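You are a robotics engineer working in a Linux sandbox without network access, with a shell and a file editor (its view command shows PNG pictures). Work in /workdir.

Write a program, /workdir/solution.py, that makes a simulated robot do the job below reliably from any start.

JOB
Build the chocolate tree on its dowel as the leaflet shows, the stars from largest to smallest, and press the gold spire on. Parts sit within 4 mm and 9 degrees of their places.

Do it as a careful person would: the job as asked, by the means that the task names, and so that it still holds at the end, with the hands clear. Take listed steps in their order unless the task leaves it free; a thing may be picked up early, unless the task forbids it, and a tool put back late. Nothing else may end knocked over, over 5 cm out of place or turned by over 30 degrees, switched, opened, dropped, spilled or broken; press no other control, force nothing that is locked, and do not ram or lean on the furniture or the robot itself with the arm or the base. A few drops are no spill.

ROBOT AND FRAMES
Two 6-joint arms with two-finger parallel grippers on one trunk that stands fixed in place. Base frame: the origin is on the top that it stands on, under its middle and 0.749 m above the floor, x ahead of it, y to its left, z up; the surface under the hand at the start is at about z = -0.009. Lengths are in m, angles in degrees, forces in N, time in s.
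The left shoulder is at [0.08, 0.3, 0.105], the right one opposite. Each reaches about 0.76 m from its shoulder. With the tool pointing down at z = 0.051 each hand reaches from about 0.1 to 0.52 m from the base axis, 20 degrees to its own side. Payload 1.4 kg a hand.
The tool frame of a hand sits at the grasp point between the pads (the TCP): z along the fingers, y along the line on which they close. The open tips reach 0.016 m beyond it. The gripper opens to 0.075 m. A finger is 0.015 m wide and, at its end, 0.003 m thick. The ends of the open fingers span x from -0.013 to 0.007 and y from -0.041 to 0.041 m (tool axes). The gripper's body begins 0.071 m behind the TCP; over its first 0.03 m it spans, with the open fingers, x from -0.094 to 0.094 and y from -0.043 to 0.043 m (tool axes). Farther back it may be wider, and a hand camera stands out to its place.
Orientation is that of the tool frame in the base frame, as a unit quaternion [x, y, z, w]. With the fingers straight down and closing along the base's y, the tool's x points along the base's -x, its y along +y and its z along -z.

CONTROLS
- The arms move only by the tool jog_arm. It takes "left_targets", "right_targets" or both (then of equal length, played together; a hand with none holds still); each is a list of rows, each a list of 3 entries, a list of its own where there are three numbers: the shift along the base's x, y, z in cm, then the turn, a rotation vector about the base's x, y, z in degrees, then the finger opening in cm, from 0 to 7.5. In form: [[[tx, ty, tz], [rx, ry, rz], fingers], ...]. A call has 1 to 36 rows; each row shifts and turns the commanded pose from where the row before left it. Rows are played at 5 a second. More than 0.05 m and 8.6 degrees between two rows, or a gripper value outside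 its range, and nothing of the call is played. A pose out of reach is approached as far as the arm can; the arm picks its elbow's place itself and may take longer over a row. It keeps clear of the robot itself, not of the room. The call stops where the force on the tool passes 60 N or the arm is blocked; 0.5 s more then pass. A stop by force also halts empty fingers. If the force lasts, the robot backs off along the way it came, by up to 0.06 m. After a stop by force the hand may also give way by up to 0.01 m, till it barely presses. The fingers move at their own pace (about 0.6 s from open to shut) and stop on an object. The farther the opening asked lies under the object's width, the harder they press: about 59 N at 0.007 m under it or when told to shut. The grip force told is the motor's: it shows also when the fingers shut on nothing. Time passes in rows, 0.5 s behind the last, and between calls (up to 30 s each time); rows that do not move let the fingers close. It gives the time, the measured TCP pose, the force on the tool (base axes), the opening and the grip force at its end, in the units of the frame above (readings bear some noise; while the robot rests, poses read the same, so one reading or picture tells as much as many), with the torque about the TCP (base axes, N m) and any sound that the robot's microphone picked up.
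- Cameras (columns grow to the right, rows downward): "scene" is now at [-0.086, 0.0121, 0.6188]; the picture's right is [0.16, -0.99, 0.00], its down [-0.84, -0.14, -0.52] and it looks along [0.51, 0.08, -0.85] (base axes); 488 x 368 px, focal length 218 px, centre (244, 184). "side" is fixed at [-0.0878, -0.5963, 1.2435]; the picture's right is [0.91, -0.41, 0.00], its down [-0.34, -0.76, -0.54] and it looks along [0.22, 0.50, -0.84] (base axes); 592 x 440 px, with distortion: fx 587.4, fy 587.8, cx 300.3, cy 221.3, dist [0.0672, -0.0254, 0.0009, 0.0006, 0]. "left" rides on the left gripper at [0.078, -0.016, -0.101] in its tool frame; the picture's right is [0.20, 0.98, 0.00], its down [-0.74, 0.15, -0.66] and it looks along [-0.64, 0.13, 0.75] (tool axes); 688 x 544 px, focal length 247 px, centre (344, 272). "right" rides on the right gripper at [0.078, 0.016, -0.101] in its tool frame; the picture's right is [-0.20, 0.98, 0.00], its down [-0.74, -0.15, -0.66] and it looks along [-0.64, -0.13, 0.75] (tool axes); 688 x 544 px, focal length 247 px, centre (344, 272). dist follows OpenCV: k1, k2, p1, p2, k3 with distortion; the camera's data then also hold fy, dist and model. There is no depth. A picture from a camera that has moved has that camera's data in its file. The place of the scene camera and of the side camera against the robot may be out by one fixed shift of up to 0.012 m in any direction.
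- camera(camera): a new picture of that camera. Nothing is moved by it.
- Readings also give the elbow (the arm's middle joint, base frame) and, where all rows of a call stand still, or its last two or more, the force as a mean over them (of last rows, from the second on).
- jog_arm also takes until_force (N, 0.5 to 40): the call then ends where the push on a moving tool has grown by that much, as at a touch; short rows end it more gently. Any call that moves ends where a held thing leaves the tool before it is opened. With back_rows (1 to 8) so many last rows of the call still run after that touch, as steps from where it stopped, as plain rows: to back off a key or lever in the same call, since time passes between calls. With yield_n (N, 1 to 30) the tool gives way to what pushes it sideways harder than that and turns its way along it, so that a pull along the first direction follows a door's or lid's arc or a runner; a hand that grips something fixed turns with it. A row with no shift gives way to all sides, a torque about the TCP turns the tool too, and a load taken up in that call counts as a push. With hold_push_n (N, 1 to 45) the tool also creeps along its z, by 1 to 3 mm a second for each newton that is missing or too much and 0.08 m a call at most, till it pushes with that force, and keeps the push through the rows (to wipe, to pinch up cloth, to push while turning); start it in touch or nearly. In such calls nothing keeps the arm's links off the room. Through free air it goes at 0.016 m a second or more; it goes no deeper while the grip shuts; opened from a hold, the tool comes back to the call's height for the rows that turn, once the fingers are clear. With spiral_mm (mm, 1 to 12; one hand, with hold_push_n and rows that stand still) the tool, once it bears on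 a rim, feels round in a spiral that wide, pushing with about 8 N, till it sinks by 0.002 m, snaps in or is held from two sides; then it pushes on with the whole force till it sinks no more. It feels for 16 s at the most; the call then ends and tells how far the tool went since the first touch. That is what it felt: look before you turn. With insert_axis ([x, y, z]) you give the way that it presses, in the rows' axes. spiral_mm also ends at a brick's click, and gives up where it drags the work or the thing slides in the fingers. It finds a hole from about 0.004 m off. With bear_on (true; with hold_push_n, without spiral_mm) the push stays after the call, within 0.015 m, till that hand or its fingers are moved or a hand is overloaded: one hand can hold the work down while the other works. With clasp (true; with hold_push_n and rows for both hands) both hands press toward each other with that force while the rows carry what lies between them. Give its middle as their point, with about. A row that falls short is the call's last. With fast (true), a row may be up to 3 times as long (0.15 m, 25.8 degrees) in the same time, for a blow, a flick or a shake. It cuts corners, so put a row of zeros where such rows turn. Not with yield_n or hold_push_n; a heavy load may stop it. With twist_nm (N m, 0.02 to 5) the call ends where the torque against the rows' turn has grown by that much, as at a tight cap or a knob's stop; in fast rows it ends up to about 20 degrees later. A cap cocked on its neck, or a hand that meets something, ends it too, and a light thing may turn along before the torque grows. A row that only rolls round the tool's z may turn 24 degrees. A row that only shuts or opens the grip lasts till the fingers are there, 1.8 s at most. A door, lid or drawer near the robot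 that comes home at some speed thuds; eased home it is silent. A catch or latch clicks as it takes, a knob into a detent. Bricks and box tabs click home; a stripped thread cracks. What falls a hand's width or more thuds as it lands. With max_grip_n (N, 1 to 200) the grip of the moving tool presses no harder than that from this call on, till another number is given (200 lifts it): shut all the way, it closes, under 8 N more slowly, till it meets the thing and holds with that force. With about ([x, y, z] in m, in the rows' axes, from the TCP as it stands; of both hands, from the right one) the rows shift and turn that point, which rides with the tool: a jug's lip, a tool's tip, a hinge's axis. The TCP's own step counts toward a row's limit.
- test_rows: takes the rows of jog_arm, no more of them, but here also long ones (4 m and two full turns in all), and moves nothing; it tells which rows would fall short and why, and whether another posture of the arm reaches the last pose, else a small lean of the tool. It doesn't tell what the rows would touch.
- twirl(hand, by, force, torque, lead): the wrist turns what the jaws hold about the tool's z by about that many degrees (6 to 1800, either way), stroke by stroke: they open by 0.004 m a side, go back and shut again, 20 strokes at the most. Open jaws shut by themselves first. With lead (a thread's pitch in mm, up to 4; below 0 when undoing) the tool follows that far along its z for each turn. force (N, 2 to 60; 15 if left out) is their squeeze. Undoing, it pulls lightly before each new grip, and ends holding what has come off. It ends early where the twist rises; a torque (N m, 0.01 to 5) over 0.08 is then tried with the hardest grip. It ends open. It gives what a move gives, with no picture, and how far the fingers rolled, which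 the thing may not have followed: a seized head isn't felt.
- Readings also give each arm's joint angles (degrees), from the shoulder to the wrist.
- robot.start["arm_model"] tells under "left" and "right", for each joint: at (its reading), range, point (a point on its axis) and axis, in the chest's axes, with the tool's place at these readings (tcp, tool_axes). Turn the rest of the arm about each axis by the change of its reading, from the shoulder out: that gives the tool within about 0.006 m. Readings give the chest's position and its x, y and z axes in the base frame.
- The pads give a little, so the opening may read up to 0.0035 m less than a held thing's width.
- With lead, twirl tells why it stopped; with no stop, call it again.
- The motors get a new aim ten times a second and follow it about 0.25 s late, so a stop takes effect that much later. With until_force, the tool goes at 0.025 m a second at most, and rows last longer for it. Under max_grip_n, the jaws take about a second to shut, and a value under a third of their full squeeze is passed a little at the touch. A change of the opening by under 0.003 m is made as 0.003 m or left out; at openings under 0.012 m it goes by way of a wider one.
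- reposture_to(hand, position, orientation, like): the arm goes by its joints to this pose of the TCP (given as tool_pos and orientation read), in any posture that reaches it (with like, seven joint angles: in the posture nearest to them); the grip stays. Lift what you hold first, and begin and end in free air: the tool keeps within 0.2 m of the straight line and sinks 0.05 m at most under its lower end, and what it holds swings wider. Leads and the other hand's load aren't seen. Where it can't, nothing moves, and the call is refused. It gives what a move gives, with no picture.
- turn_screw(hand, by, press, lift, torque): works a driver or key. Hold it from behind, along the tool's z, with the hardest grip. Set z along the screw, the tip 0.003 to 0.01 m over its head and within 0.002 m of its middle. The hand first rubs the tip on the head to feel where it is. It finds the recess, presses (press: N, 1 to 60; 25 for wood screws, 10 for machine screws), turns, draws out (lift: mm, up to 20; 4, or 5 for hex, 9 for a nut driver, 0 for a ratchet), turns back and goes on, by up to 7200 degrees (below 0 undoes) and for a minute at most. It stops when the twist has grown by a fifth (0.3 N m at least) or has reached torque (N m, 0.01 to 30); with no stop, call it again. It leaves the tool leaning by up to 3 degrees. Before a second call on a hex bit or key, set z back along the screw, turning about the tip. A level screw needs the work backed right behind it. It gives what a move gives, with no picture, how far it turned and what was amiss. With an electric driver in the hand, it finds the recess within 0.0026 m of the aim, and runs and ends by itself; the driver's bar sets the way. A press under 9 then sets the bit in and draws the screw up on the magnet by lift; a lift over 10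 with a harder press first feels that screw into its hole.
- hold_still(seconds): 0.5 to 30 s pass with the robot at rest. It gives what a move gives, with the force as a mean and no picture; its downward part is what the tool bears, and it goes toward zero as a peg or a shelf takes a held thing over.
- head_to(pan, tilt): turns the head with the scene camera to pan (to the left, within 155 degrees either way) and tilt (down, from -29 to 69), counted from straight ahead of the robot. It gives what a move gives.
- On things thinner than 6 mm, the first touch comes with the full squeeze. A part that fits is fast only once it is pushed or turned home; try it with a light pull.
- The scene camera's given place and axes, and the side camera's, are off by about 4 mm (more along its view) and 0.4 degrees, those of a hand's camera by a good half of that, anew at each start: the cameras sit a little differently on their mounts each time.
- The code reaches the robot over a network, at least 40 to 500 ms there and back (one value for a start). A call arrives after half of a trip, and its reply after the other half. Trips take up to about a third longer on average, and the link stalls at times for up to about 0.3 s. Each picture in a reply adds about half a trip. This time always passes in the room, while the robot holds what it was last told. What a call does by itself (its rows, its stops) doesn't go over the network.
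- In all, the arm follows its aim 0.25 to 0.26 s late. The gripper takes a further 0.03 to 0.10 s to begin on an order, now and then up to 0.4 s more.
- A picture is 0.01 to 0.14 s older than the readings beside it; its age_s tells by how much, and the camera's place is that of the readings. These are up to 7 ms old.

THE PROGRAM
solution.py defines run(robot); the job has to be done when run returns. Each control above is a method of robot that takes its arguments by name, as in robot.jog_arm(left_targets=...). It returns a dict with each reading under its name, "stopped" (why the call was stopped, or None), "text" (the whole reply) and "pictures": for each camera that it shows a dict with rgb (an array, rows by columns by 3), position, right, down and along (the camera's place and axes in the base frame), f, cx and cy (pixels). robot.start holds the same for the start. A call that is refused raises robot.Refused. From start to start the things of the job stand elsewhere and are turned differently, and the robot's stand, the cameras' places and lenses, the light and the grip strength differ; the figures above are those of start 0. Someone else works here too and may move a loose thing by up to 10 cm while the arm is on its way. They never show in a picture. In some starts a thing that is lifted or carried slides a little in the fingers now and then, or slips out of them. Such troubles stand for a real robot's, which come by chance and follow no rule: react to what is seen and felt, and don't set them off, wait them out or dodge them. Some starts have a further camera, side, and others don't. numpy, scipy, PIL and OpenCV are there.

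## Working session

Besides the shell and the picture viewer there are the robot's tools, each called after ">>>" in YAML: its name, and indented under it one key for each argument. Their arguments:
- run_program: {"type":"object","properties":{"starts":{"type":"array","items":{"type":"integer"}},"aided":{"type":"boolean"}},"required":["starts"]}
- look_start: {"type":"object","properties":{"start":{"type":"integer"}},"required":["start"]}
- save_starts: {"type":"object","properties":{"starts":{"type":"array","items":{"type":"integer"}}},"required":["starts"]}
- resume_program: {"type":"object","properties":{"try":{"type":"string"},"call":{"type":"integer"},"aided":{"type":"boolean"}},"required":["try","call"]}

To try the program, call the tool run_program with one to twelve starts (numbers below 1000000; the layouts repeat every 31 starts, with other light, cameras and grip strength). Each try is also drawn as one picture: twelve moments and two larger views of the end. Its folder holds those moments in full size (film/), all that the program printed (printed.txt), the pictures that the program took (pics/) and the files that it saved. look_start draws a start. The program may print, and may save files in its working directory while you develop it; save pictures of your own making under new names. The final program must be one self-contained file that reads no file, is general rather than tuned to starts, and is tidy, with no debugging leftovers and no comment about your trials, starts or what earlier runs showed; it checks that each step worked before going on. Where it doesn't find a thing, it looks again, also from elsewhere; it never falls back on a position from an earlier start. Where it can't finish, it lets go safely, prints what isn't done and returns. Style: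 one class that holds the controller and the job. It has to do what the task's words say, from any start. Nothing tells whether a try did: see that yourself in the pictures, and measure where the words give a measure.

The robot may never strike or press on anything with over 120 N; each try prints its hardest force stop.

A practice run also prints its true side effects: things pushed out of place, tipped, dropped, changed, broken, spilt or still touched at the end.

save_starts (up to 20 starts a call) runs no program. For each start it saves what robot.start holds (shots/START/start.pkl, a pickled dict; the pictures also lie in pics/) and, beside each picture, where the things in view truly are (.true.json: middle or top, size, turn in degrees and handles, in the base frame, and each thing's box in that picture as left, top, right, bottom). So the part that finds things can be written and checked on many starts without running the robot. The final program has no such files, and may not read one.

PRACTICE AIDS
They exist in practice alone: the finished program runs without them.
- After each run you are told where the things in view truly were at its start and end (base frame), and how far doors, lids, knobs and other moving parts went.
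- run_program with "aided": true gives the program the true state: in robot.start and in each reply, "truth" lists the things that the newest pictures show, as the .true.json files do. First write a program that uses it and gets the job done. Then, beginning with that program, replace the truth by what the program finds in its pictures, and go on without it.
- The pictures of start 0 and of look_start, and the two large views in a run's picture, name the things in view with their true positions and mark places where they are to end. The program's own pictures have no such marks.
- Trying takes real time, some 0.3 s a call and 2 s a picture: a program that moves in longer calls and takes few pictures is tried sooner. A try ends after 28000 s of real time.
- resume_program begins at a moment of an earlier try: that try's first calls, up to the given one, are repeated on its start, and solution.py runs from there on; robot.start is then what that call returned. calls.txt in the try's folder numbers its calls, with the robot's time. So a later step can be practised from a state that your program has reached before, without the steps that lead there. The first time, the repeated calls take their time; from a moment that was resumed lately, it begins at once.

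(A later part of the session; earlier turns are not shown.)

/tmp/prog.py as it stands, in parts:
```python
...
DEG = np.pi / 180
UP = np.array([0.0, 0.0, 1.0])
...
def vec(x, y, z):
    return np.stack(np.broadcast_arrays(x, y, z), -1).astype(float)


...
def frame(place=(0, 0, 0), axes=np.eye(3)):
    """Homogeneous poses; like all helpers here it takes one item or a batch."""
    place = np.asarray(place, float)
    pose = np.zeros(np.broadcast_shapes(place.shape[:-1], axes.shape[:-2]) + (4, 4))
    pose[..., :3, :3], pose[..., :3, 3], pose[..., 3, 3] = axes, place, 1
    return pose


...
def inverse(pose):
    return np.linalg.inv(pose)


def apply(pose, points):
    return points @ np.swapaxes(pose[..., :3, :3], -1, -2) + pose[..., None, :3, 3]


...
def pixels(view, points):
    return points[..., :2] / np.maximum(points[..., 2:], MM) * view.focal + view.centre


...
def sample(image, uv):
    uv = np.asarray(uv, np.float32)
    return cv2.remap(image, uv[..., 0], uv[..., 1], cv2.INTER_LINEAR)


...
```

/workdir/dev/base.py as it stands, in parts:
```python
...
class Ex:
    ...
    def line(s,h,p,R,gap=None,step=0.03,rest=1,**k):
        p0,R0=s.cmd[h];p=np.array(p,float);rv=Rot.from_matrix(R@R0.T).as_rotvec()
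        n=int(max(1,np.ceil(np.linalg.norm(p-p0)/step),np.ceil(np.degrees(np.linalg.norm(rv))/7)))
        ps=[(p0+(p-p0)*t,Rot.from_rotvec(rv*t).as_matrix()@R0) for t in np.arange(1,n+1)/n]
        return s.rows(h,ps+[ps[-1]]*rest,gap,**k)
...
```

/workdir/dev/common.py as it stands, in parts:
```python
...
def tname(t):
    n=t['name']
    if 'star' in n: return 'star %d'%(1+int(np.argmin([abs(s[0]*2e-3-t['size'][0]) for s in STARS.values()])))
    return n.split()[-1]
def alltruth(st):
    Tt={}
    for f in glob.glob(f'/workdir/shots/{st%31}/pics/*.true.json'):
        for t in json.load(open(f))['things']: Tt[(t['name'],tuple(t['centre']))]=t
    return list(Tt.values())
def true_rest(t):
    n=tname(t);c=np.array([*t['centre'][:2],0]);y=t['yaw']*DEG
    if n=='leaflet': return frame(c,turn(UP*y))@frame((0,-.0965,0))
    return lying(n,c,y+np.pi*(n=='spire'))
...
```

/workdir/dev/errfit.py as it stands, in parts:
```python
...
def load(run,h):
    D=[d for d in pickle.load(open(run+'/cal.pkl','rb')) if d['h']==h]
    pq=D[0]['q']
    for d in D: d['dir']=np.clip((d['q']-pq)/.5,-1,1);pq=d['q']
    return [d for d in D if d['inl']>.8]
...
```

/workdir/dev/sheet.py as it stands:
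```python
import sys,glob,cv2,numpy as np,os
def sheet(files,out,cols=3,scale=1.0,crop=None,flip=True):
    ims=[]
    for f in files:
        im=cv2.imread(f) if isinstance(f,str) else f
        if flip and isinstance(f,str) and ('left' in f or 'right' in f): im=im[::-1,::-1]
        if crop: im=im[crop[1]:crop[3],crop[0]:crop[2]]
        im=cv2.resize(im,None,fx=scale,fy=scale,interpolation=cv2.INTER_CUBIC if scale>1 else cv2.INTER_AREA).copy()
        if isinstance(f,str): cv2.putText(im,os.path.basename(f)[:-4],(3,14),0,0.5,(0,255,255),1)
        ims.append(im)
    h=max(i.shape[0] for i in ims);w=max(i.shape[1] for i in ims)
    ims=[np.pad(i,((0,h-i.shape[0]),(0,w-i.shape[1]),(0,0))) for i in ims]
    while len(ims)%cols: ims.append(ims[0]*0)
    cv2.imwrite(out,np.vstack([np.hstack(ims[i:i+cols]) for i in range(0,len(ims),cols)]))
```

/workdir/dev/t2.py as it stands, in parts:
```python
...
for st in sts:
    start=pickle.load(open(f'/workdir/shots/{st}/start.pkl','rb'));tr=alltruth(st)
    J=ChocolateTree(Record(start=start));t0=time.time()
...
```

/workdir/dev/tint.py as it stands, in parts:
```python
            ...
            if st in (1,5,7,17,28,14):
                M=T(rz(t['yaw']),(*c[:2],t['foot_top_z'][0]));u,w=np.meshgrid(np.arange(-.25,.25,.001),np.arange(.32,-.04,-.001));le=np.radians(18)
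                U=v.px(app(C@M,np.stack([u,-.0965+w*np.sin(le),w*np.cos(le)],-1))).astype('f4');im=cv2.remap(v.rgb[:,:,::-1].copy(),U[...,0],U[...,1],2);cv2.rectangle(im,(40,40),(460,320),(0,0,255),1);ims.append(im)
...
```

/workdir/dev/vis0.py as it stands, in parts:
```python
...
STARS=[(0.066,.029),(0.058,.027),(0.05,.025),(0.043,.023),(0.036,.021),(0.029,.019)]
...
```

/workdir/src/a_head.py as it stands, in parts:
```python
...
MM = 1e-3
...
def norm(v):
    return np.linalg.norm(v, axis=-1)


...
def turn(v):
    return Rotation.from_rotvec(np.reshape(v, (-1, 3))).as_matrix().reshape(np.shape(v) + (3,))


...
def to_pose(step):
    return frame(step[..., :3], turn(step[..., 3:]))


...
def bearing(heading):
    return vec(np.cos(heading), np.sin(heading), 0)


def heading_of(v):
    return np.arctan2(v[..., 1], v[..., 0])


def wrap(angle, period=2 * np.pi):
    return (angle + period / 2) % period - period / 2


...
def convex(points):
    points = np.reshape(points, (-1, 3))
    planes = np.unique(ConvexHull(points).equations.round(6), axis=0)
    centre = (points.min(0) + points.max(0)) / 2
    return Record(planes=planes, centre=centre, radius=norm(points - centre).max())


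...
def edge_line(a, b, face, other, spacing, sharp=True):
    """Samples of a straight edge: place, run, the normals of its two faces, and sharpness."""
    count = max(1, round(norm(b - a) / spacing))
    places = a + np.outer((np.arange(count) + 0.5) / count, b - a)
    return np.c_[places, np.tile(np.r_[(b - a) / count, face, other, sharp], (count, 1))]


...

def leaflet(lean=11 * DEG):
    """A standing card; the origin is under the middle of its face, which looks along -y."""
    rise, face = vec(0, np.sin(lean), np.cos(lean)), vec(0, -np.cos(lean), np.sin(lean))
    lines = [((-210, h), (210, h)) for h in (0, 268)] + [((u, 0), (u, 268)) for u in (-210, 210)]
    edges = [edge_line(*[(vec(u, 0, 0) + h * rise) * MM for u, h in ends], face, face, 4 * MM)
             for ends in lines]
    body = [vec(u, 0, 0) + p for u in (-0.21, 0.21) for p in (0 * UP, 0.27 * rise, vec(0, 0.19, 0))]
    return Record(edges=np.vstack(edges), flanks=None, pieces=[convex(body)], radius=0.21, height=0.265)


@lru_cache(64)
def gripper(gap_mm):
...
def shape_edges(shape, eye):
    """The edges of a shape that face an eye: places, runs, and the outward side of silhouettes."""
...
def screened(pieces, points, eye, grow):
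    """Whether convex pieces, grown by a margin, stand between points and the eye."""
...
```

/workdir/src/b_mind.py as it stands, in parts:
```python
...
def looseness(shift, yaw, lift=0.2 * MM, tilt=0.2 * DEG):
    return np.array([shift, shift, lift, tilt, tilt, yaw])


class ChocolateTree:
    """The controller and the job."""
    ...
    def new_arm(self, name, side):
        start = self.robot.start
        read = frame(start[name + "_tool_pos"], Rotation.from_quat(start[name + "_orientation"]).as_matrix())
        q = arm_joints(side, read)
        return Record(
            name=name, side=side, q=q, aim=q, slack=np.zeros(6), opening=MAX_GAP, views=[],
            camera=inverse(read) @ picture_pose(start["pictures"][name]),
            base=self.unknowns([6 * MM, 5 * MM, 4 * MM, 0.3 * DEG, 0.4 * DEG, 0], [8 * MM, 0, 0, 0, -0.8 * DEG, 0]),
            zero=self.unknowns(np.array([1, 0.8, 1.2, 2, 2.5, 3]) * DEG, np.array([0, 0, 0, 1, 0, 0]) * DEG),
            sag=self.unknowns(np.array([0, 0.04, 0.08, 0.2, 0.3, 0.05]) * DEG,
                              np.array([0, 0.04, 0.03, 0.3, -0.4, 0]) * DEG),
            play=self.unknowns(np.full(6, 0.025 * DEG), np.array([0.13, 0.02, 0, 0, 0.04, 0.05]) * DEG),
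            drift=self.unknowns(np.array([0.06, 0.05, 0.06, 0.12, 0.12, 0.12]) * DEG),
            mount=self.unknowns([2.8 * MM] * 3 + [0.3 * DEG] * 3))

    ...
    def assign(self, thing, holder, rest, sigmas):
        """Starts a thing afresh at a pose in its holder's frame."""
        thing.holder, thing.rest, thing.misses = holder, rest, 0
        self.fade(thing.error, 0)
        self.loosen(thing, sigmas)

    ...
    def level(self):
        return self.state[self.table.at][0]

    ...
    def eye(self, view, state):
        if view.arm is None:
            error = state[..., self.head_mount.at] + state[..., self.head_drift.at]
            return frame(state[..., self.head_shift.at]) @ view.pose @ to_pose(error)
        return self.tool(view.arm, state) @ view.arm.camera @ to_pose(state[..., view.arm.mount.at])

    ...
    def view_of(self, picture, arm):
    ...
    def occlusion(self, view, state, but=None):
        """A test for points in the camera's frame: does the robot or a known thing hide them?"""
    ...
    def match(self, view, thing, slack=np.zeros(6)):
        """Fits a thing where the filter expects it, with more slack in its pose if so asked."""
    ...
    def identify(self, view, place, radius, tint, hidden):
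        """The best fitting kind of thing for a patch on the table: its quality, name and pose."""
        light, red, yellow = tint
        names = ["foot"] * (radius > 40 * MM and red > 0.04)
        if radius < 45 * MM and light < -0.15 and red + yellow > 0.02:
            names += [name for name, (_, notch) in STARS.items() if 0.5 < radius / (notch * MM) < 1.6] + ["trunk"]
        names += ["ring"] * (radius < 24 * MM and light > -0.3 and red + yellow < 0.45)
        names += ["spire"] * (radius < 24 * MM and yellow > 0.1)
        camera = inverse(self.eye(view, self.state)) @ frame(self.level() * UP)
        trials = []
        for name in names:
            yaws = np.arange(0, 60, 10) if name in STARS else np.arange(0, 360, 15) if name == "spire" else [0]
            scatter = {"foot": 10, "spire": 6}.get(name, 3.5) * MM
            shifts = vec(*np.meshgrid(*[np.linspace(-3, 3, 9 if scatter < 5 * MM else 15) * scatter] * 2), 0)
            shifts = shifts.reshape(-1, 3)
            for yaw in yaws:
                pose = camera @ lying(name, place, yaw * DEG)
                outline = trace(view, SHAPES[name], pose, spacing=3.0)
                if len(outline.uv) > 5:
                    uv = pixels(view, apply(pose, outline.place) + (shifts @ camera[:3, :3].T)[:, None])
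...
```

```bash
cd /workdir && python - <<'E'
s=open('src/b_mind.py').read()
a=s.index('        names = ["foot"] * (radius');b=s.index('        camera = inverse(self.eye(view, self.state)) @ frame(self.level() * UP)')
s=s[:a]+'''        dark = light < -0.15 and red + yellow > 0.02
        likely = {name: dark and 0.5 < radius / (notch * MM) < 1.6 for name, (_, notch) in STARS.items()}
        likely.update(foot=radius > 40 * MM and red > 0.04, trunk=dark and radius < 35 * MM,
                      ring=radius < 24 * MM and light > -0.3 and red + yellow < 0.45,
                      spire=radius < 24 * MM and yellow > 0.1)
'''+s[b:]
s=s.replace("        for name in names:\n            yaws","        for name in filter(likely.get, likely):\n            yaws")
open('src/b_mind.py','w').write(s)
E
python dev/t2.py
```

```text
0 1.3s 64 known 7 MISS foot [0.32, 0.118] noblob|MISS star 2 [0.374, 0.404] star 1 0.36 r44 [-0.8   0.43  0.36]|MISS ring [0.453, 0.098] ring 0.44 r12 [0.17 0.08 0.08]|MISS star 5 [0.087, 0.161] trunk 0.18 r33 [-1.27  0.3   0.08]|MISS spire [0.478, 0.166] spire 0.46 r17 [-0.3   0.25  0.51]|FALSE spire 0.48 [0.402 0.13 ] [0.02 0.13 0.17]|FALSE spire 0.50 [0.426 0.136] [0.02 0.1  0.17]|FALSE ring 0.47 [0.664 0.146] [ 0.32 -0.    0.03]
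1 1.2s 47 known 10 MISS ring [0.477, -0.174] spire 0.46 r15 [0.07 0.08 0.15]|MISS ring [0.612, 0.138] spire 0.38 r16 [-0.44  0.17  0.26]|MISS spire [0.09, -0.055] spire 0.37 r16 [-0.71  0.25  0.71]
2 0.7s 38 known 6 MISS trunk [0.532, 0.109] noblob|MISS star 1 [0.553, -0.166] noblob|MISS star 2 [0.395, 0.363] noblob|MISS ring [0.615, 0.032] noblob|MISS star 4 [0.386, -0.001] star 5 0.56 r31 [-0.55  0.28  0.13]|MISS spire [0.468, 0.103] spire 0.43 r18 [-0.24  0.18  0.49]|FALSE ring 0.45 [ 0.162 -0.228] [0.23 0.02 0.01]
3 1.1s 53 known 10 MISS star 5 [0.405, 0.284] star 6 0.56 r30 [-1.01  0.26  0.22]|MISS spire [0.234, -0.087] None 0.00 r33 [-0.79  0.09  0.22]|FALSE ring 0.49 [-0.06   0.258] [0.06 0.12 0.25]|FALSE ring 0.48 [0.242 0.276] [0.16 0.01 0.02]|FALSE ring 0.46 [ 0.142 -0.454] [0.2  0.02 0.02]
4 1.2s 56 known 7 MISS foot [0.315, -0.068] None 0.00 r8 [-0.42  0.16  0.1 ]|MISS star 3 [0.296, 0.314] None 0.00 r41 [-1.15  0.38  0.28]|MISS star 4 [0.437, -0.26] star 5 0.58 r32 [-0.52  0.34  0.14]|MISS star 6 [0.051, -0.162] star 6 0.32 r27 [-0.7   0.51  0.25]|MISS spire [0.159, -0.144] spire 0.30 r9 [0.1 0.1 0.4]
5 1.0s 45 known 10 MISS foot [0.289, -0.058] noblob|MISS star 1 [0.393, -0.367] star 2 0.71 r36 [-0.47  0.12  0.02]|MISS spire [0.154, -0.227] star 6 0.21 r24 [-0.46  0.18  0.58]
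6 1.1s 54 known 10 MISS foot [0.363, -0.026] noblob|MISS ring [0.472, -0.33] ring 0.50 r13 [0.07 0.06 0.13]|MISS spire [0.478, 0.026] spire 0.36 r6 [0.11 0.05 0.18]|FALSE trunk 0.45 [0.43  0.456] [-0.58 -0.03  0.07]
7 1.2s 60 known 11 MISS spire [0.508, -0.039] trunk 0.51 r20 [-0.76  0.28  0.71]|FALSE spire 0.48 [0.582 0.122] [0.05 0.13 0.22]
8 1.2s 48 known 7 MISS star 4 [0.184, -0.084] star 6 0.19 r30 [-0.6   0.41  0.22]|MISS star 5 [0.454, 0.277] star 6 0.42 r22 [-1.25  0.16  0.24]|MISS ring [0.483, 0.366] noblob|MISS spire [0.274, -0.295] spire 0.21 r17 [-0.65  0.34  0.8 ]
9 1.3s 68 known 9 MISS ring [0.495, 0.126] ring 0.49 r11 [0.01 0.08 0.23]|MISS star 2 [0.25, 0.284] None 0.00 r46 [-0.96  0.41  0.44]|MISS star 4 [0.416, -0.327] star 5 0.54 r33 [-0.6   0.23  0.17]|MISS spire [0.548, -0.022] noblob|FALSE spire 0.46 [0.552 0.116] [-0.54  0.02  0.1 ]|FALSE spire 0.50 [0.564 0.258] [-0.35  0.04  0.14]|FALSE trunk 0.48 [ 0.508 -0.022] [-0.95  0.16  0.56]|FALSE ring 0.47 [ 0.524 -0.032] [-0.12  0.07  0.3 ]
10 0.9s 46 known 7 MISS star 2 [0.136, -0.125] None 0.00 r43 [-0.69  0.41  0.18]|MISS ring [0.484, -0.263] ring 0.48 r13 [0.13 0.05 0.12]|MISS star 5 [0.378, -0.061] star 6 0.62 r26 [-0.61  0.1   0.04]|MISS ring [0.531, 0.077] spire 0.42 r7 [-0.09  0.08  0.14]
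11 1.1s 35 known 9 MISS star 1 [0.49, -0.409] noblob|MISS star 3 [0.385, 0.372] noblob|MISS star 4 [0.214, -0.291] star 5 0.55 r32 [-0.46  0.34  0.21]|MISS spire [0.336, -0.118] spire 0.49 r9 [-0.04  0.07  0.3 ]|FALSE ring 0.62 [0.248 0.362] [0.16 0.02 0.03]
12 1.3s 56 known 11 MISS star 1 [0.654, -0.097] noblob|MISS star 2 [0.354, 0.171] star 3 0.61 r35 [-0.49  0.3   0.19]|MISS spire [0.515, 0.034] noblob|FALSE star 2 0.74 [ 0.616 -0.1  ] [-0.99  0.18  0.12]|FALSE trunk 0.46 [0.502 0.346] [-0.43  0.09  0.15]|FALSE trunk 0.48 [0.264 0.318] [-0.4   0.06  0.18]
13 1.2s 54 known 6 MISS star 1 [0.472, -0.451] noblob|MISS star 2 [0.403, 0.223] star 1 0.33 r44 [-0.74  0.41  0.47]|MISS star 3 [0.184, 0.22] None 0.00 r42 [-1.2   0.27  0.25]|MISS star 4 [0.478, -0.058] star 4 0.47 r28 [-0.31  0.23  0.16]|MISS ring [0.424, -0.31] spire 0.43 r7 [0.27 0.07 0.13]|MISS star 5 [0.404, 0.351] noblob|MISS ring [0.41, 0.034] spire 0.46 r10 [-0.43  0.08  0.15]|MISS spire [0.361, 0.113] spire 0.28 r9 [0.21 0.09 0.23]|FALSE ring 0.61 [0.24  0.352] [0.16 0.02 0.03]
14 1.1s 54 known 10 MISS star 1 [0.39, -0.208] star 2 0.56 r41 [-0.43  0.13  0.04]|MISS star 4 [0.546, -0.094] star 5 0.63 r30 [-0.54  0.36  0.2 ]|MISS ring [0.604, 0.052] ring 0.35 r13 [0.36 0.09 0.13]|MISS spire [0.194, -0.165] spire 0.33 r19 [-0.39  0.29  0.84]|FALSE ring 0.59 [ 0.03  -0.614] [0.23 0.06 0.02]
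15 0.7s 51 known 8 MISS trunk [0.446, 0.308] noblob|MISS star 2 [0.518, -0.122] noblob|MISS star 3 [0.342, 0.39] star 4 0.53 r35 [-1.32  0.27  0.3 ]|MISS star 4 [0.342, -0.08] star 5 0.58 r32 [-0.58  0.26  0.14]|FALSE ring 0.51 [-0.03 -0.33] [0.15 0.02 0.04]|FALSE ring 0.51 [ 0.268 -0.116] [0.16 0.01 0.04]
16 1.2s 95 known 11 MISS star 4 [0.559, 0.034] star 5 0.57 r29 [-0.44  0.27  0.11]|MISS star 5 [0.495, 0.422] star 6 0.52 r20 [-1.35  0.22  0.47]|MISS star 6 [0.197, 0.057] star 6 0.48 r25 [-0.82  0.43  0.32]|MISS spire [0.409, -0.148] spire 0.43 r23 [-0.76  0.12  0.53]|FALSE spire 0.46 [ 0.23  -0.026] [0.15 0.08 0.11]
17 1.2s 55 known 10 MISS star 1 [0.555, -0.185] star 2 0.65 r37 [-0.59  0.12  0.04]|FALSE ring 0.47 [0.226 0.334] [0.16 0.01 0.02]
18 0.9s 37 known 9 MISS star 2 [0.371, 0.259] star 3 0.64 r38 [-0.6  0.5  0.3]|MISS ring [0.518, -0.253] ring 0.35 r9 [0.24 0.01 0.11]|MISS star 5 [0.462, 0.444] noblob|MISS ring [0.497, 0.109] spire 0.53 r7 [-0.13  0.12  0.17]|MISS spire [0.587, 0.011] noblob
19 1.0s 44 known 7 MISS foot [0.368, -0.041] None 0.00 r12 [-0.4   0.15 -0.02]|MISS star 1 [0.487, -0.3] noblob|MISS star 3 [0.467, 0.383] noblob|MISS ring [0.461, 0.215] spire 0.13 r13 [-0.53  0.12  0.21]|MISS spire [0.244, 0.017] spire 0.49 r14 [-0.76  0.15  0.24]
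20 1.1s 70 known 9 MISS foot [0.285, -0.012] None 0.00 r7 [-0.12  0.11 -0.02]|MISS trunk [0.104, 0.122] star 6 0.28 r27 [-1.27  0.15  0.  ]|MISS spire [0.433, -0.002] spire 0.37 r21 [-0.76  0.22  0.67]
21 1.5s 61 known 9 MISS star 5 [0.433, 0.437] noblob|MISS spire [0.587, -0.008] spire 0.37 r7 [-0.04  0.1   0.28]
22 1.4s 68 known 10 MISS star 1 [0.512, -0.312] noblob|MISS star 5 [0.079, 0.157] trunk 0.21 r34 [-1.15  0.26  0.12]|MISS spire [0.159, 0.047] trunk 0.40 r23 [-0.77  0.32  0.95]
23 0.9s 43 known 8 MISS star 1 [0.369, -0.247] star 2 0.63 r42 [-0.66  0.09  0.04]|MISS star 2 [0.306, 0.311] foot 0.12 r44 [-0.85  0.47  0.58]|MISS star 4 [0.549, 0.065] noblob|MISS star 6 [0.112, -0.173] noblob|MISS spire [0.348, 0.201] spire 0.34 r15 [0.05 0.09 0.58]|FALSE ring 0.49 [ 0.136 -0.246] [0.25 0.01 0.03]|FALSE ring 0.54 [0.268 0.09 ] [0.17 0.01 0.02]
24 1.2s 51 known 9 MISS foot [0.32, 0.053] foot 0.44 r56 [-0.19  0.18 -0.03]|MISS star 4 [0.137, 0.039] star 4 0.46 r35 [-0.61  0.5   0.28]|MISS star 6 [0.52, -0.215] star 6 0.48 r24 [-0.28  0.29  0.11]|MISS spire [0.43, 0.275] spire 0.40 r22 [-0.25  0.33  1.01]|FALSE foot 0.46 [ 0.776 -0.226] [0.34 0.08 0.03]
25 1.6s 53 known 7 MISS ring [0.498, -0.161] spire 0.45 r13 [0.53 0.01 0.11]|MISS star 3 [0.224, 0.323] None 0.00 r39 [-1.13  0.28  0.28]|MISS ring [0.499, -0.107] spire 0.32 r8 [-0.5   0.11  0.2 ]|MISS star 5 [0.458, 0.205] star 6 0.58 r30 [-1.03  0.25  0.23]|MISS ring [0.548, -0.258] noblob|MISS star 6 [0.106, -0.077] star 6 0.50 r26 [-0.54  0.39  0.23]|MISS spire [0.244, -0.242] spire 0.38 r15 [-0.23  0.19  0.7 ]|FALSE spire 0.49 [0.536 0.028] [-0.17  0.02  0.11]
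26 0.8s 39 known 6 MISS star 1 [0.442, -0.389] noblob|MISS star 2 [0.554, -0.173] noblob|MISS star 3 [0.248, 0.327] None 0.00 r41 [-1.34  0.27  0.38]|MISS ring [0.656, -0.167] noblob|MISS star 4 [0.379, -0.178] star 5 0.63 r32 [-0.57  0.21  0.16]|MISS star 5 [0.416, 0.274] star 5 0.48 r31 [-1.    0.16  0.23]|MISS ring [0.526, 0.179] noblob|MISS spire [0.328, -0.291] spire 0.37 r17 [-0.66  0.21  0.75]
27 1.3s 49 known 8 MISS star 1 [0.559, -0.273] noblob|MISS star 3 [0.243, 0.313] None 0.00 r41 [-1.26  0.25  0.24]|MISS star 5 [0.463, 0.361] star 5 0.44 r32 [-1.37  0.32  0.32]|MISS spire [0.447, -0.146] spire 0.39 r15 [-0.36  0.19  0.71]|FALSE trunk 0.55 [-0.044 -0.622] [-0.33  0.02  0.01]
28 1.4s 53 known 9 MISS star 1 [0.241, -0.225] star 2 0.62 r41 [-0.68  0.16  0.08]|MISS star 6 [0.046, -0.124] star 6 0.10 r27 [-0.63  0.41  0.36]|MISS spire [0.436, -0.052] spire 0.39 r22 [-0.46  0.12  0.72]
29 1.0s 64 known 6 MISS ring [0.477, 0.305] noblob|MISS star 2 [0.402, 0.204] star 2 0.40 r43 [-0.82  0.31  0.33]|MISS ring [0.38, -0.299] spire 0.48 r9 [0.36 0.04 0.2 ]|MISS star 4 [0.379, -0.169] star 5 0.62 r32 [-0.59  0.17  0.19]|MISS star 5 [0.211, 0.275] trunk 0.08 r35 [-1.33  0.16  0.34]|MISS ring [0.501, 0.221] noblob|MISS spire [0.532, -0.114] noblob
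30 1.1s 56 known 8 MISS foot [0.369, -0.043] noblob|MISS star 3 [0.215, 0.295] None 0.00 r43 [-1.15  0.34  0.25]|MISS ring [0.522, -0.245] ring 0.07 r14 [0.35 0.06 0.1 ]|MISS ring [0.584, -0.273] ring 0.20 r11 [0.5  0.02 0.1 ]|MISS spire [0.504, -0.104] spire 0.33 r13 [0.28 0.09 0.48]
```

```bash
cd /workdir && python dev/t2.py 0 5 13 19 >/dev/null
```

```text
(no output)
```

View /workdir/v/a.png

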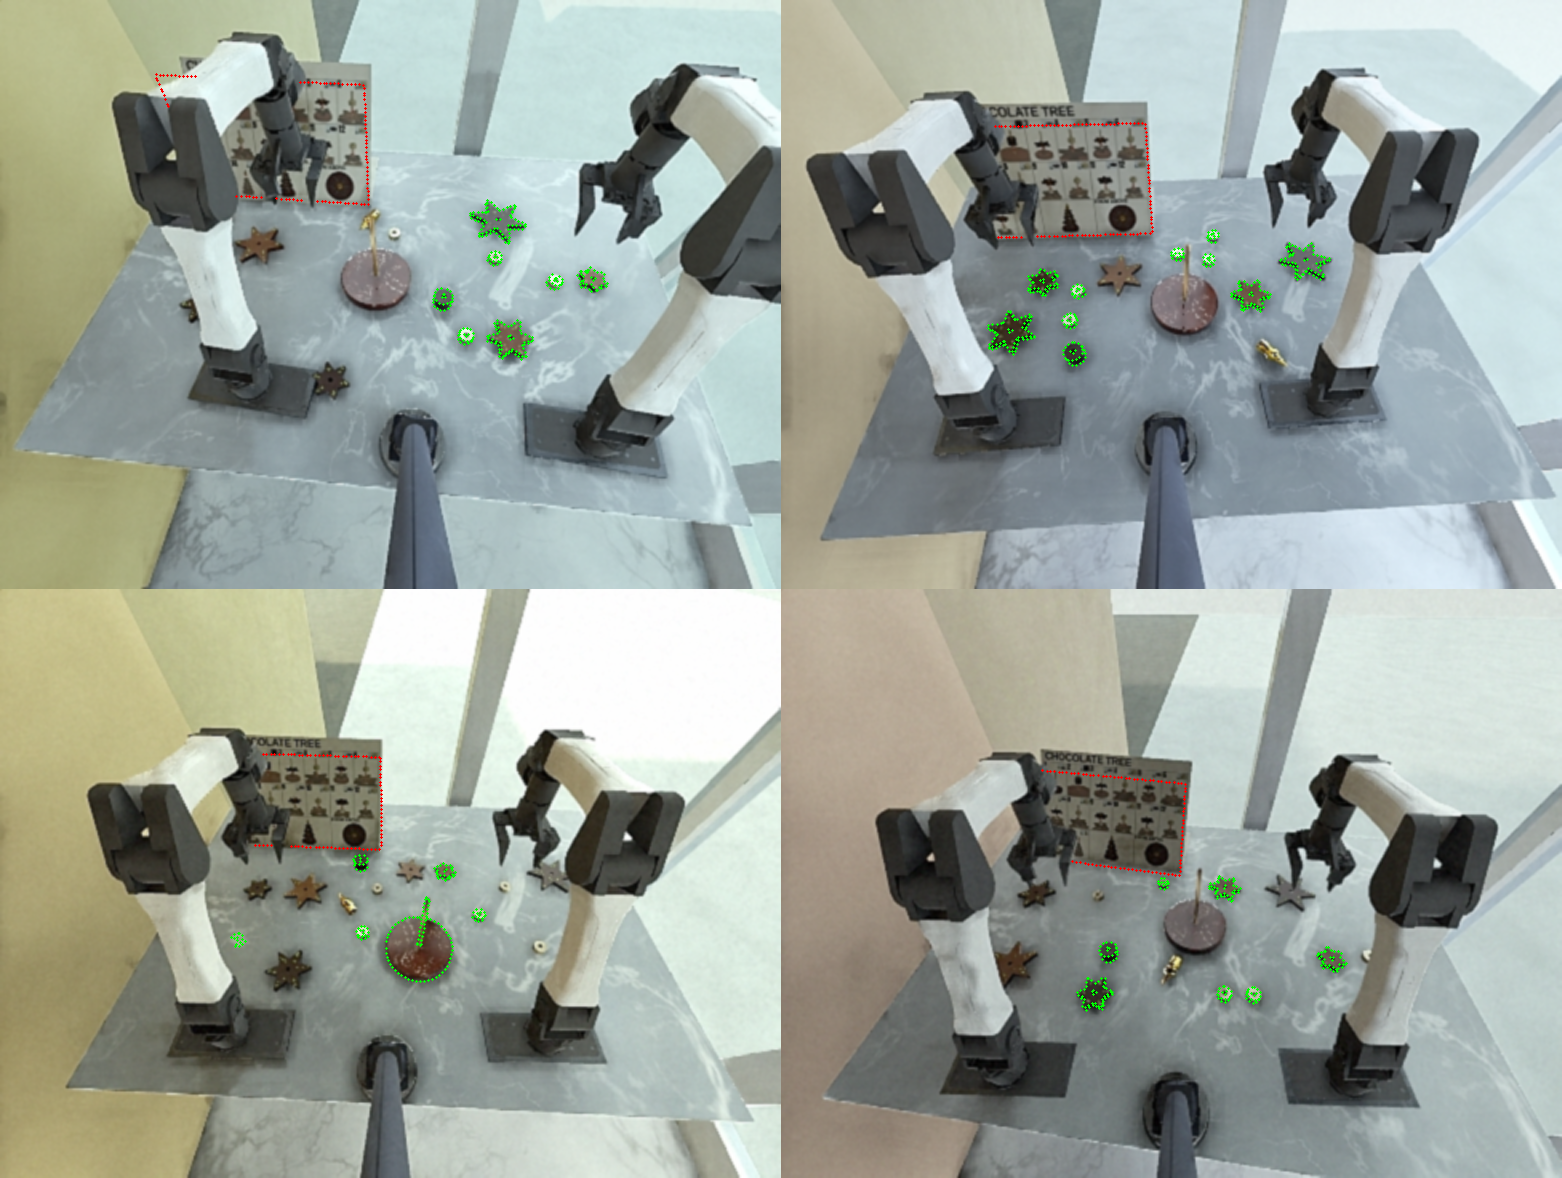

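```bash
cd /workdir && cat > dev/t3.py <<'E'
from common import *
ims=[];acc=[]
for st in range(31):
    start=pickle.load(open(f'/workdir/shots/{st}/start.pkl','rb'));tr=alltruth(st)
    J=ChocolateTree(Record(start=start));t=[t for t in tr if tname(t)=='leaflet'][0];M=frame(UP*t['foot_top_z'][0])@true_rest(t)
    v=J.view_of(start['pictures']['scene'],None);le=27*DEG
    u,w=np.meshgrid(np.arange(-.25,.25,.001),np.arange(.34,-.04,-.001))
    P=apply(inverse(v.pose)@M,vec(u,w*np.sin(le),w*np.cos(le)));im=sample(v.image,pixels(v,P))[:,:,::-1]
    hid=J.occlusion(v,J.state)(P.reshape(-1,3)).reshape(u.shape);acc.append(np.where(hid[...,None],np.nan,im))
    im=im.astype('u1').copy();cv2.rectangle(im,(40,43),(460,340),(0,0,255),1)
    if st in(1,5,7,17,28): ims.append(im)
m=np.nan_to_num(np.nanmedian(acc,0)*1.5).clip(0,255).astype('u1');cv2.rectangle(m,(40,43),(460,340),(0,0,255),1)
for k in range(0,500,50): cv2.putText(m,str(k-250),(k,378),0,.35,(0,255,0));cv2.putText(m,str(k),(0,340-k),0,.35,(0,255,0))
sheet(ims+[m],'/workdir/v/a.png',3)
E
python dev/t3.py 2>&1 | tail -3
```

```text
(no output)
```

View /workdir/v/a.png

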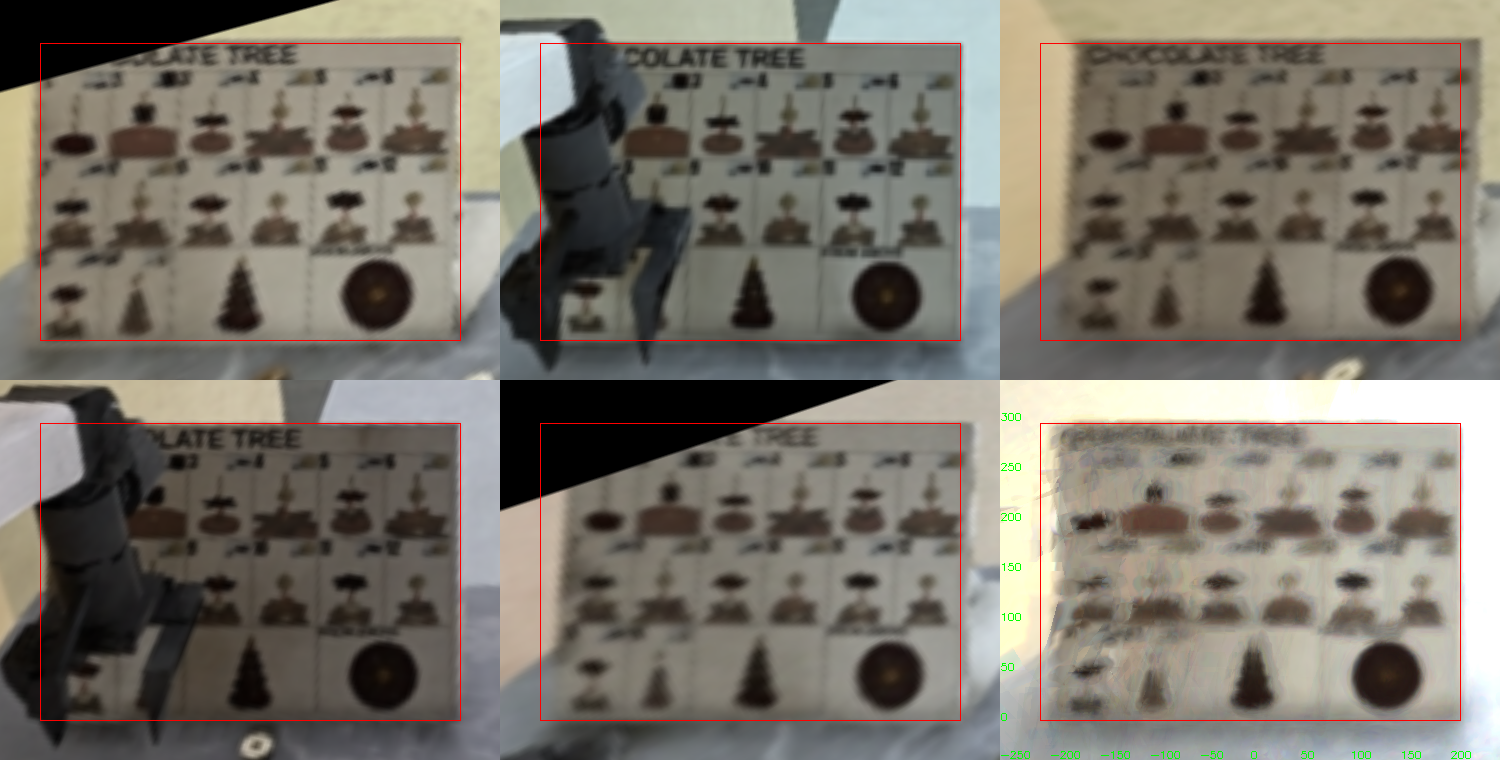

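```bash
cd /workdir && python - <<'E'
s=open('src/a_head.py').read()
a=s.index('def leaflet(');b=s.index('@lru_cache(64)')
s=s[:a]+'''def leaflet(lean=27 * DEG):
    """A leaning A3 card with its boldest print; it looks along -y from the middle of its lower edge."""
    rise, face = vec(0, np.sin(lean), np.cos(lean)), vec(0, -np.cos(lean), np.sin(lean))
    strokes = [[(-210, 297), (210, 297), (210, 0), (-210, 0), (-210, 297)],
               [(-20, 14), (2, 80), (24, 14), (-20, 14)], [(-190, 184), (200, 184)], [(-190, 97), (60, 97)],
               (136, 46) + 34 * bearing(np.linspace(0, 2 * np.pi, 17))[:, :2]]
    strokes = [np.array([vec(u, 0, 0) + h * rise for u, h in stroke]) * MM for stroke in strokes]
    edges = [edge_line(a, b, face, face, 4 * MM) for line in strokes for a, b in zip(line, line[1:])]
    body = convex(np.r_[strokes[0], vec([-0.21, 0.21], 0.195, 0)])
    return Record(edges=np.vstack(edges), flanks=None, pieces=[body], radius=0.21, height=0.265)


'''+s[b:]
s+='''

def rank_poses(view, shape, poses, eye):
    """How well a shape, seen as from an eye in its frame, lies on a picture's edges at many poses."""
    place, run, _ = shape_edges(shape, eye)
    length = np.cumsum(norm(run) * ~screened(shape.pieces, place, eye, -0.25 * MM))
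    some = np.searchsorted(length, (np.arange(100) + 0.5) / 100 * length[-1])
    scores = []
    for batch in np.array_split(poses, len(poses) // 4000 + 1):
        uv = pixels(view, apply(batch, place[some]))
        u, v = np.moveaxis(pixels(view, apply(batch, place[some] + run[some])) - uv, -1, 0)
        doubled = np.stack([v * v - u * u, -2 * u * v], -1) / (u * u + v * v + 1e-9)[..., None]
        scores.append((sample(view.wide_field, uv) * doubled).sum(-1).mean(-1))
    return np.concatenate(scores)
'''
open('src/a_head.py','w').write(s)
s=open('src/b_mind.py').read()
s+='''
    def locate(self, view, thing):
        """Searches a whole picture for the foot or the leaflet; gives how well it fitted."""
        eye = self.eye(view, self.state)
        if thing is self.foot:
            places, turns = self.GRID[30:360:3, 100:-100:3].reshape(-1, 3), np.zeros(1)
        else:
            places, turns = self.GRID[200::5, ::5].reshape(-1, 3), np.arange(-50, 51, 4) * DEG
        yaws = (heading_of(places - eye[:3, 3]) - np.pi / 2)[:, None] + turns
        rests = frame(places[:, None], turn(yaws[..., None] * UP)).reshape(-1, 4, 4)
        camera = inverse(eye) @ frame(self.level() * UP)
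        scores = rank_poses(view, thing.shape, camera @ rests, vec(0, -0.45, 0.6))
        fits = []
        for _ in range(6):
            rest = rests[scores.argmax()]
            scores[norm(rests[:, :3, 3] - rest[:3, 3]) < 20 * MM] = -1
            self.assign(thing, self.table, rest, looseness(6 * MM, 2 * DEG * (thing is self.leaflet), 0, 0))
            fit = self.match(view, thing)
            if fit and fit.outline.shown > 0.3:
                fits.append((fit.quality * (0.7 + 0.3 * fit.outline.shown), rest, fit))
        thing.holder = None
        return sorted(fits, key=lambda f: -f[0])
'''
open('src/b_mind.py','w').write(s)
E
cat > dev/t4.py <<'E'
from common import *
for st in range(31):
    start=pickle.load(open(f'/workdir/shots/{st}/start.pkl','rb'));tr=alltruth(st)
    J=ChocolateTree(Record(start=start));t0=time.time()
    v=J.view_of(start['pictures']['scene'],None);o=[]
    for th in (J.foot,J.leaflet):
        M=true_rest([t for t in tr if tname(t)==th.name][0]);F=J.locate(v,th)
        e=[norm((r@to_pose(f.step))[:2,3]-M[:2,3]) for q,r,f in F]
        wrong=max([f[0] for f,x in zip(F,e) if x>.04],default=0)
        o.append('%s q %.2f shown %.2f err %3.0f mm yaw %4.1f wrong %.2f'%(th.name,F[0][0],F[0][2].outline.shown,e[0]*1e3,wrap(heading_of((F[0][1]@to_pose(F[0][2].step))[:3,0])-heading_of(M[:3,0]))/DEG*(th is J.leaflet),wrong))
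    print(st,'%.1fs'%(time.time()-t0),*o)
E
python dev/t4.py
```

```text
0 2.0s foot q 0.73 shown 1.00 err   9 mm yaw -0.0 wrong 0.31 leaflet q 0.69 shown 0.57 err   8 mm yaw -0.6 wrong 0.44
1 1.8s foot q 0.85 shown 1.00 err   4 mm yaw  0.0 wrong 0.49 leaflet q 0.69 shown 1.00 err  14 mm yaw  0.2 wrong 0.48
2 1.9s foot q 0.78 shown 1.00 err  12 mm yaw  0.0 wrong 0.43 leaflet q 0.56 shown 0.53 err  12 mm yaw -1.1 wrong 0.32
3 1.9s foot q 0.85 shown 1.00 err  11 mm yaw -0.0 wrong 0.51 leaflet q 0.70 shown 0.89 err  10 mm yaw -0.5 wrong 0.00
4 2.0s foot q 0.86 shown 1.00 err   5 mm yaw  0.0 wrong 0.50 leaflet q 0.79 shown 0.83 err   6 mm yaw -0.0 wrong 0.52
5 1.9s foot q 0.78 shown 1.00 err   2 mm yaw -0.0 wrong 0.44 leaflet q 0.78 shown 0.73 err   2 mm yaw -1.0 wrong 0.00
6 1.8s foot q 0.89 shown 1.00 err  13 mm yaw -0.0 wrong 0.41 leaflet q 0.75 shown 0.56 err  12 mm yaw -0.6 wrong 0.25
7 1.9s foot q 0.83 shown 1.00 err  14 mm yaw  0.0 wrong 0.41 leaflet q 0.64 shown 1.00 err  21 mm yaw -0.4 wrong 0.52
8 1.8s foot q 0.92 shown 1.00 err  12 mm yaw -0.0 wrong 0.38 leaflet q 0.74 shown 0.79 err   7 mm yaw  0.4 wrong 0.46
9 1.9s foot q 0.79 shown 1.00 err   3 mm yaw  0.0 wrong 0.41 leaflet q 0.73 shown 0.73 err   8 mm yaw  1.6 wrong 0.47
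10 2.0s foot q 0.79 shown 1.00 err   9 mm yaw -0.0 wrong 0.00 leaflet q 0.75 shown 1.00 err  10 mm yaw -3.0 wrong 0.44
11 1.9s foot q 0.77 shown 1.00 err  10 mm yaw -0.0 wrong 0.00 leaflet q 0.77 shown 0.84 err  10 mm yaw -1.2 wrong 0.00
12 1.9s foot q 0.80 shown 1.00 err   4 mm yaw -0.0 wrong 0.27 leaflet q 0.68 shown 0.56 err  11 mm yaw -0.3 wrong 0.43
13 2.0s foot q 0.85 shown 1.00 err  14 mm yaw -0.0 wrong 0.00 leaflet q 0.72 shown 0.70 err  12 mm yaw -1.6 wrong 0.26
14 1.9s foot q 0.76 shown 1.00 err   1 mm yaw  0.0 wrong 0.43 leaflet q 0.73 shown 0.55 err   4 mm yaw  0.1 wrong 0.40
15 1.8s foot q 0.78 shown 1.00 err   7 mm yaw -0.0 wrong 0.00 leaflet q 0.75 shown 0.74 err   2 mm yaw  1.2 wrong 0.00
16 1.8s foot q 0.85 shown 1.00 err   7 mm yaw  0.0 wrong 0.40 leaflet q 0.73 shown 0.55 err   2 mm yaw -0.0 wrong 0.42
17 1.8s foot q 0.84 shown 1.00 err   3 mm yaw -0.0 wrong 0.00 leaflet q 0.75 shown 0.70 err   3 mm yaw -0.9 wrong 0.29
18 1.8s foot q 0.79 shown 1.00 err   4 mm yaw  0.0 wrong 0.29 leaflet q 0.70 shown 0.54 err   6 mm yaw  0.1 wrong 0.38
19 1.8s foot q 0.92 shown 1.00 err   8 mm yaw  0.0 wrong 0.37 leaflet q 0.79 shown 0.82 err   6 mm yaw  0.2 wrong 0.49
20 1.9s foot q 0.76 shown 1.00 err  17 mm yaw  0.0 wrong 0.33 leaflet q 0.76 shown 0.70 err  10 mm yaw -0.1 wrong 0.43
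21 1.9s foot q 0.87 shown 1.00 err   4 mm yaw -0.0 wrong 0.00 leaflet q 0.75 shown 0.68 err   5 mm yaw -0.4 wrong 0.00
22 1.9s foot q 0.92 shown 1.00 err   1 mm yaw  0.0 wrong 0.00 leaflet q 0.68 shown 0.56 err   7 mm yaw  0.6 wrong 0.40
23 1.8s foot q 0.78 shown 1.00 err  11 mm yaw  0.0 wrong 0.00 leaflet q 0.70 shown 0.60 err  10 mm yaw -0.3 wrong 0.36
24 1.8s foot q 0.78 shown 1.00 err  10 mm yaw -0.0 wrong 0.00 leaflet q 0.73 shown 0.54 err  13 mm yaw -0.5 wrong 0.00
25 1.8s foot q 0.79 shown 1.00 err  11 mm yaw -0.0 wrong 0.52 leaflet q 0.72 shown 0.98 err  15 mm yaw  0.5 wrong 0.00
26 1.9s foot q 0.84 shown 1.00 err   4 mm yaw  0.0 wrong 0.34 leaflet q 0.75 shown 0.75 err   8 mm yaw -0.2 wrong 0.00
27 1.9s foot q 0.72 shown 1.00 err  10 mm yaw -0.0 wrong 0.36 leaflet q 0.75 shown 0.81 err  10 mm yaw -0.2 wrong 0.00
28 1.8s foot q 0.80 shown 0.86 err   5 mm yaw -0.0 wrong 0.54 leaflet q 0.63 shown 0.97 err  16 mm yaw -0.5 wrong 0.40
29 1.8s foot q 0.82 shown 1.00 err   5 mm yaw  0.0 wrong 0.34 leaflet q 0.69 shown 0.53 err  11 mm yaw  0.5 wrong 0.41
30 1.9s foot q 0.81 shown 1.00 err  10 mm yaw -0.0 wrong 0.32 leaflet q 0.77 shown 0.78 err   8 mm yaw  0.6 wrong 0.00
```

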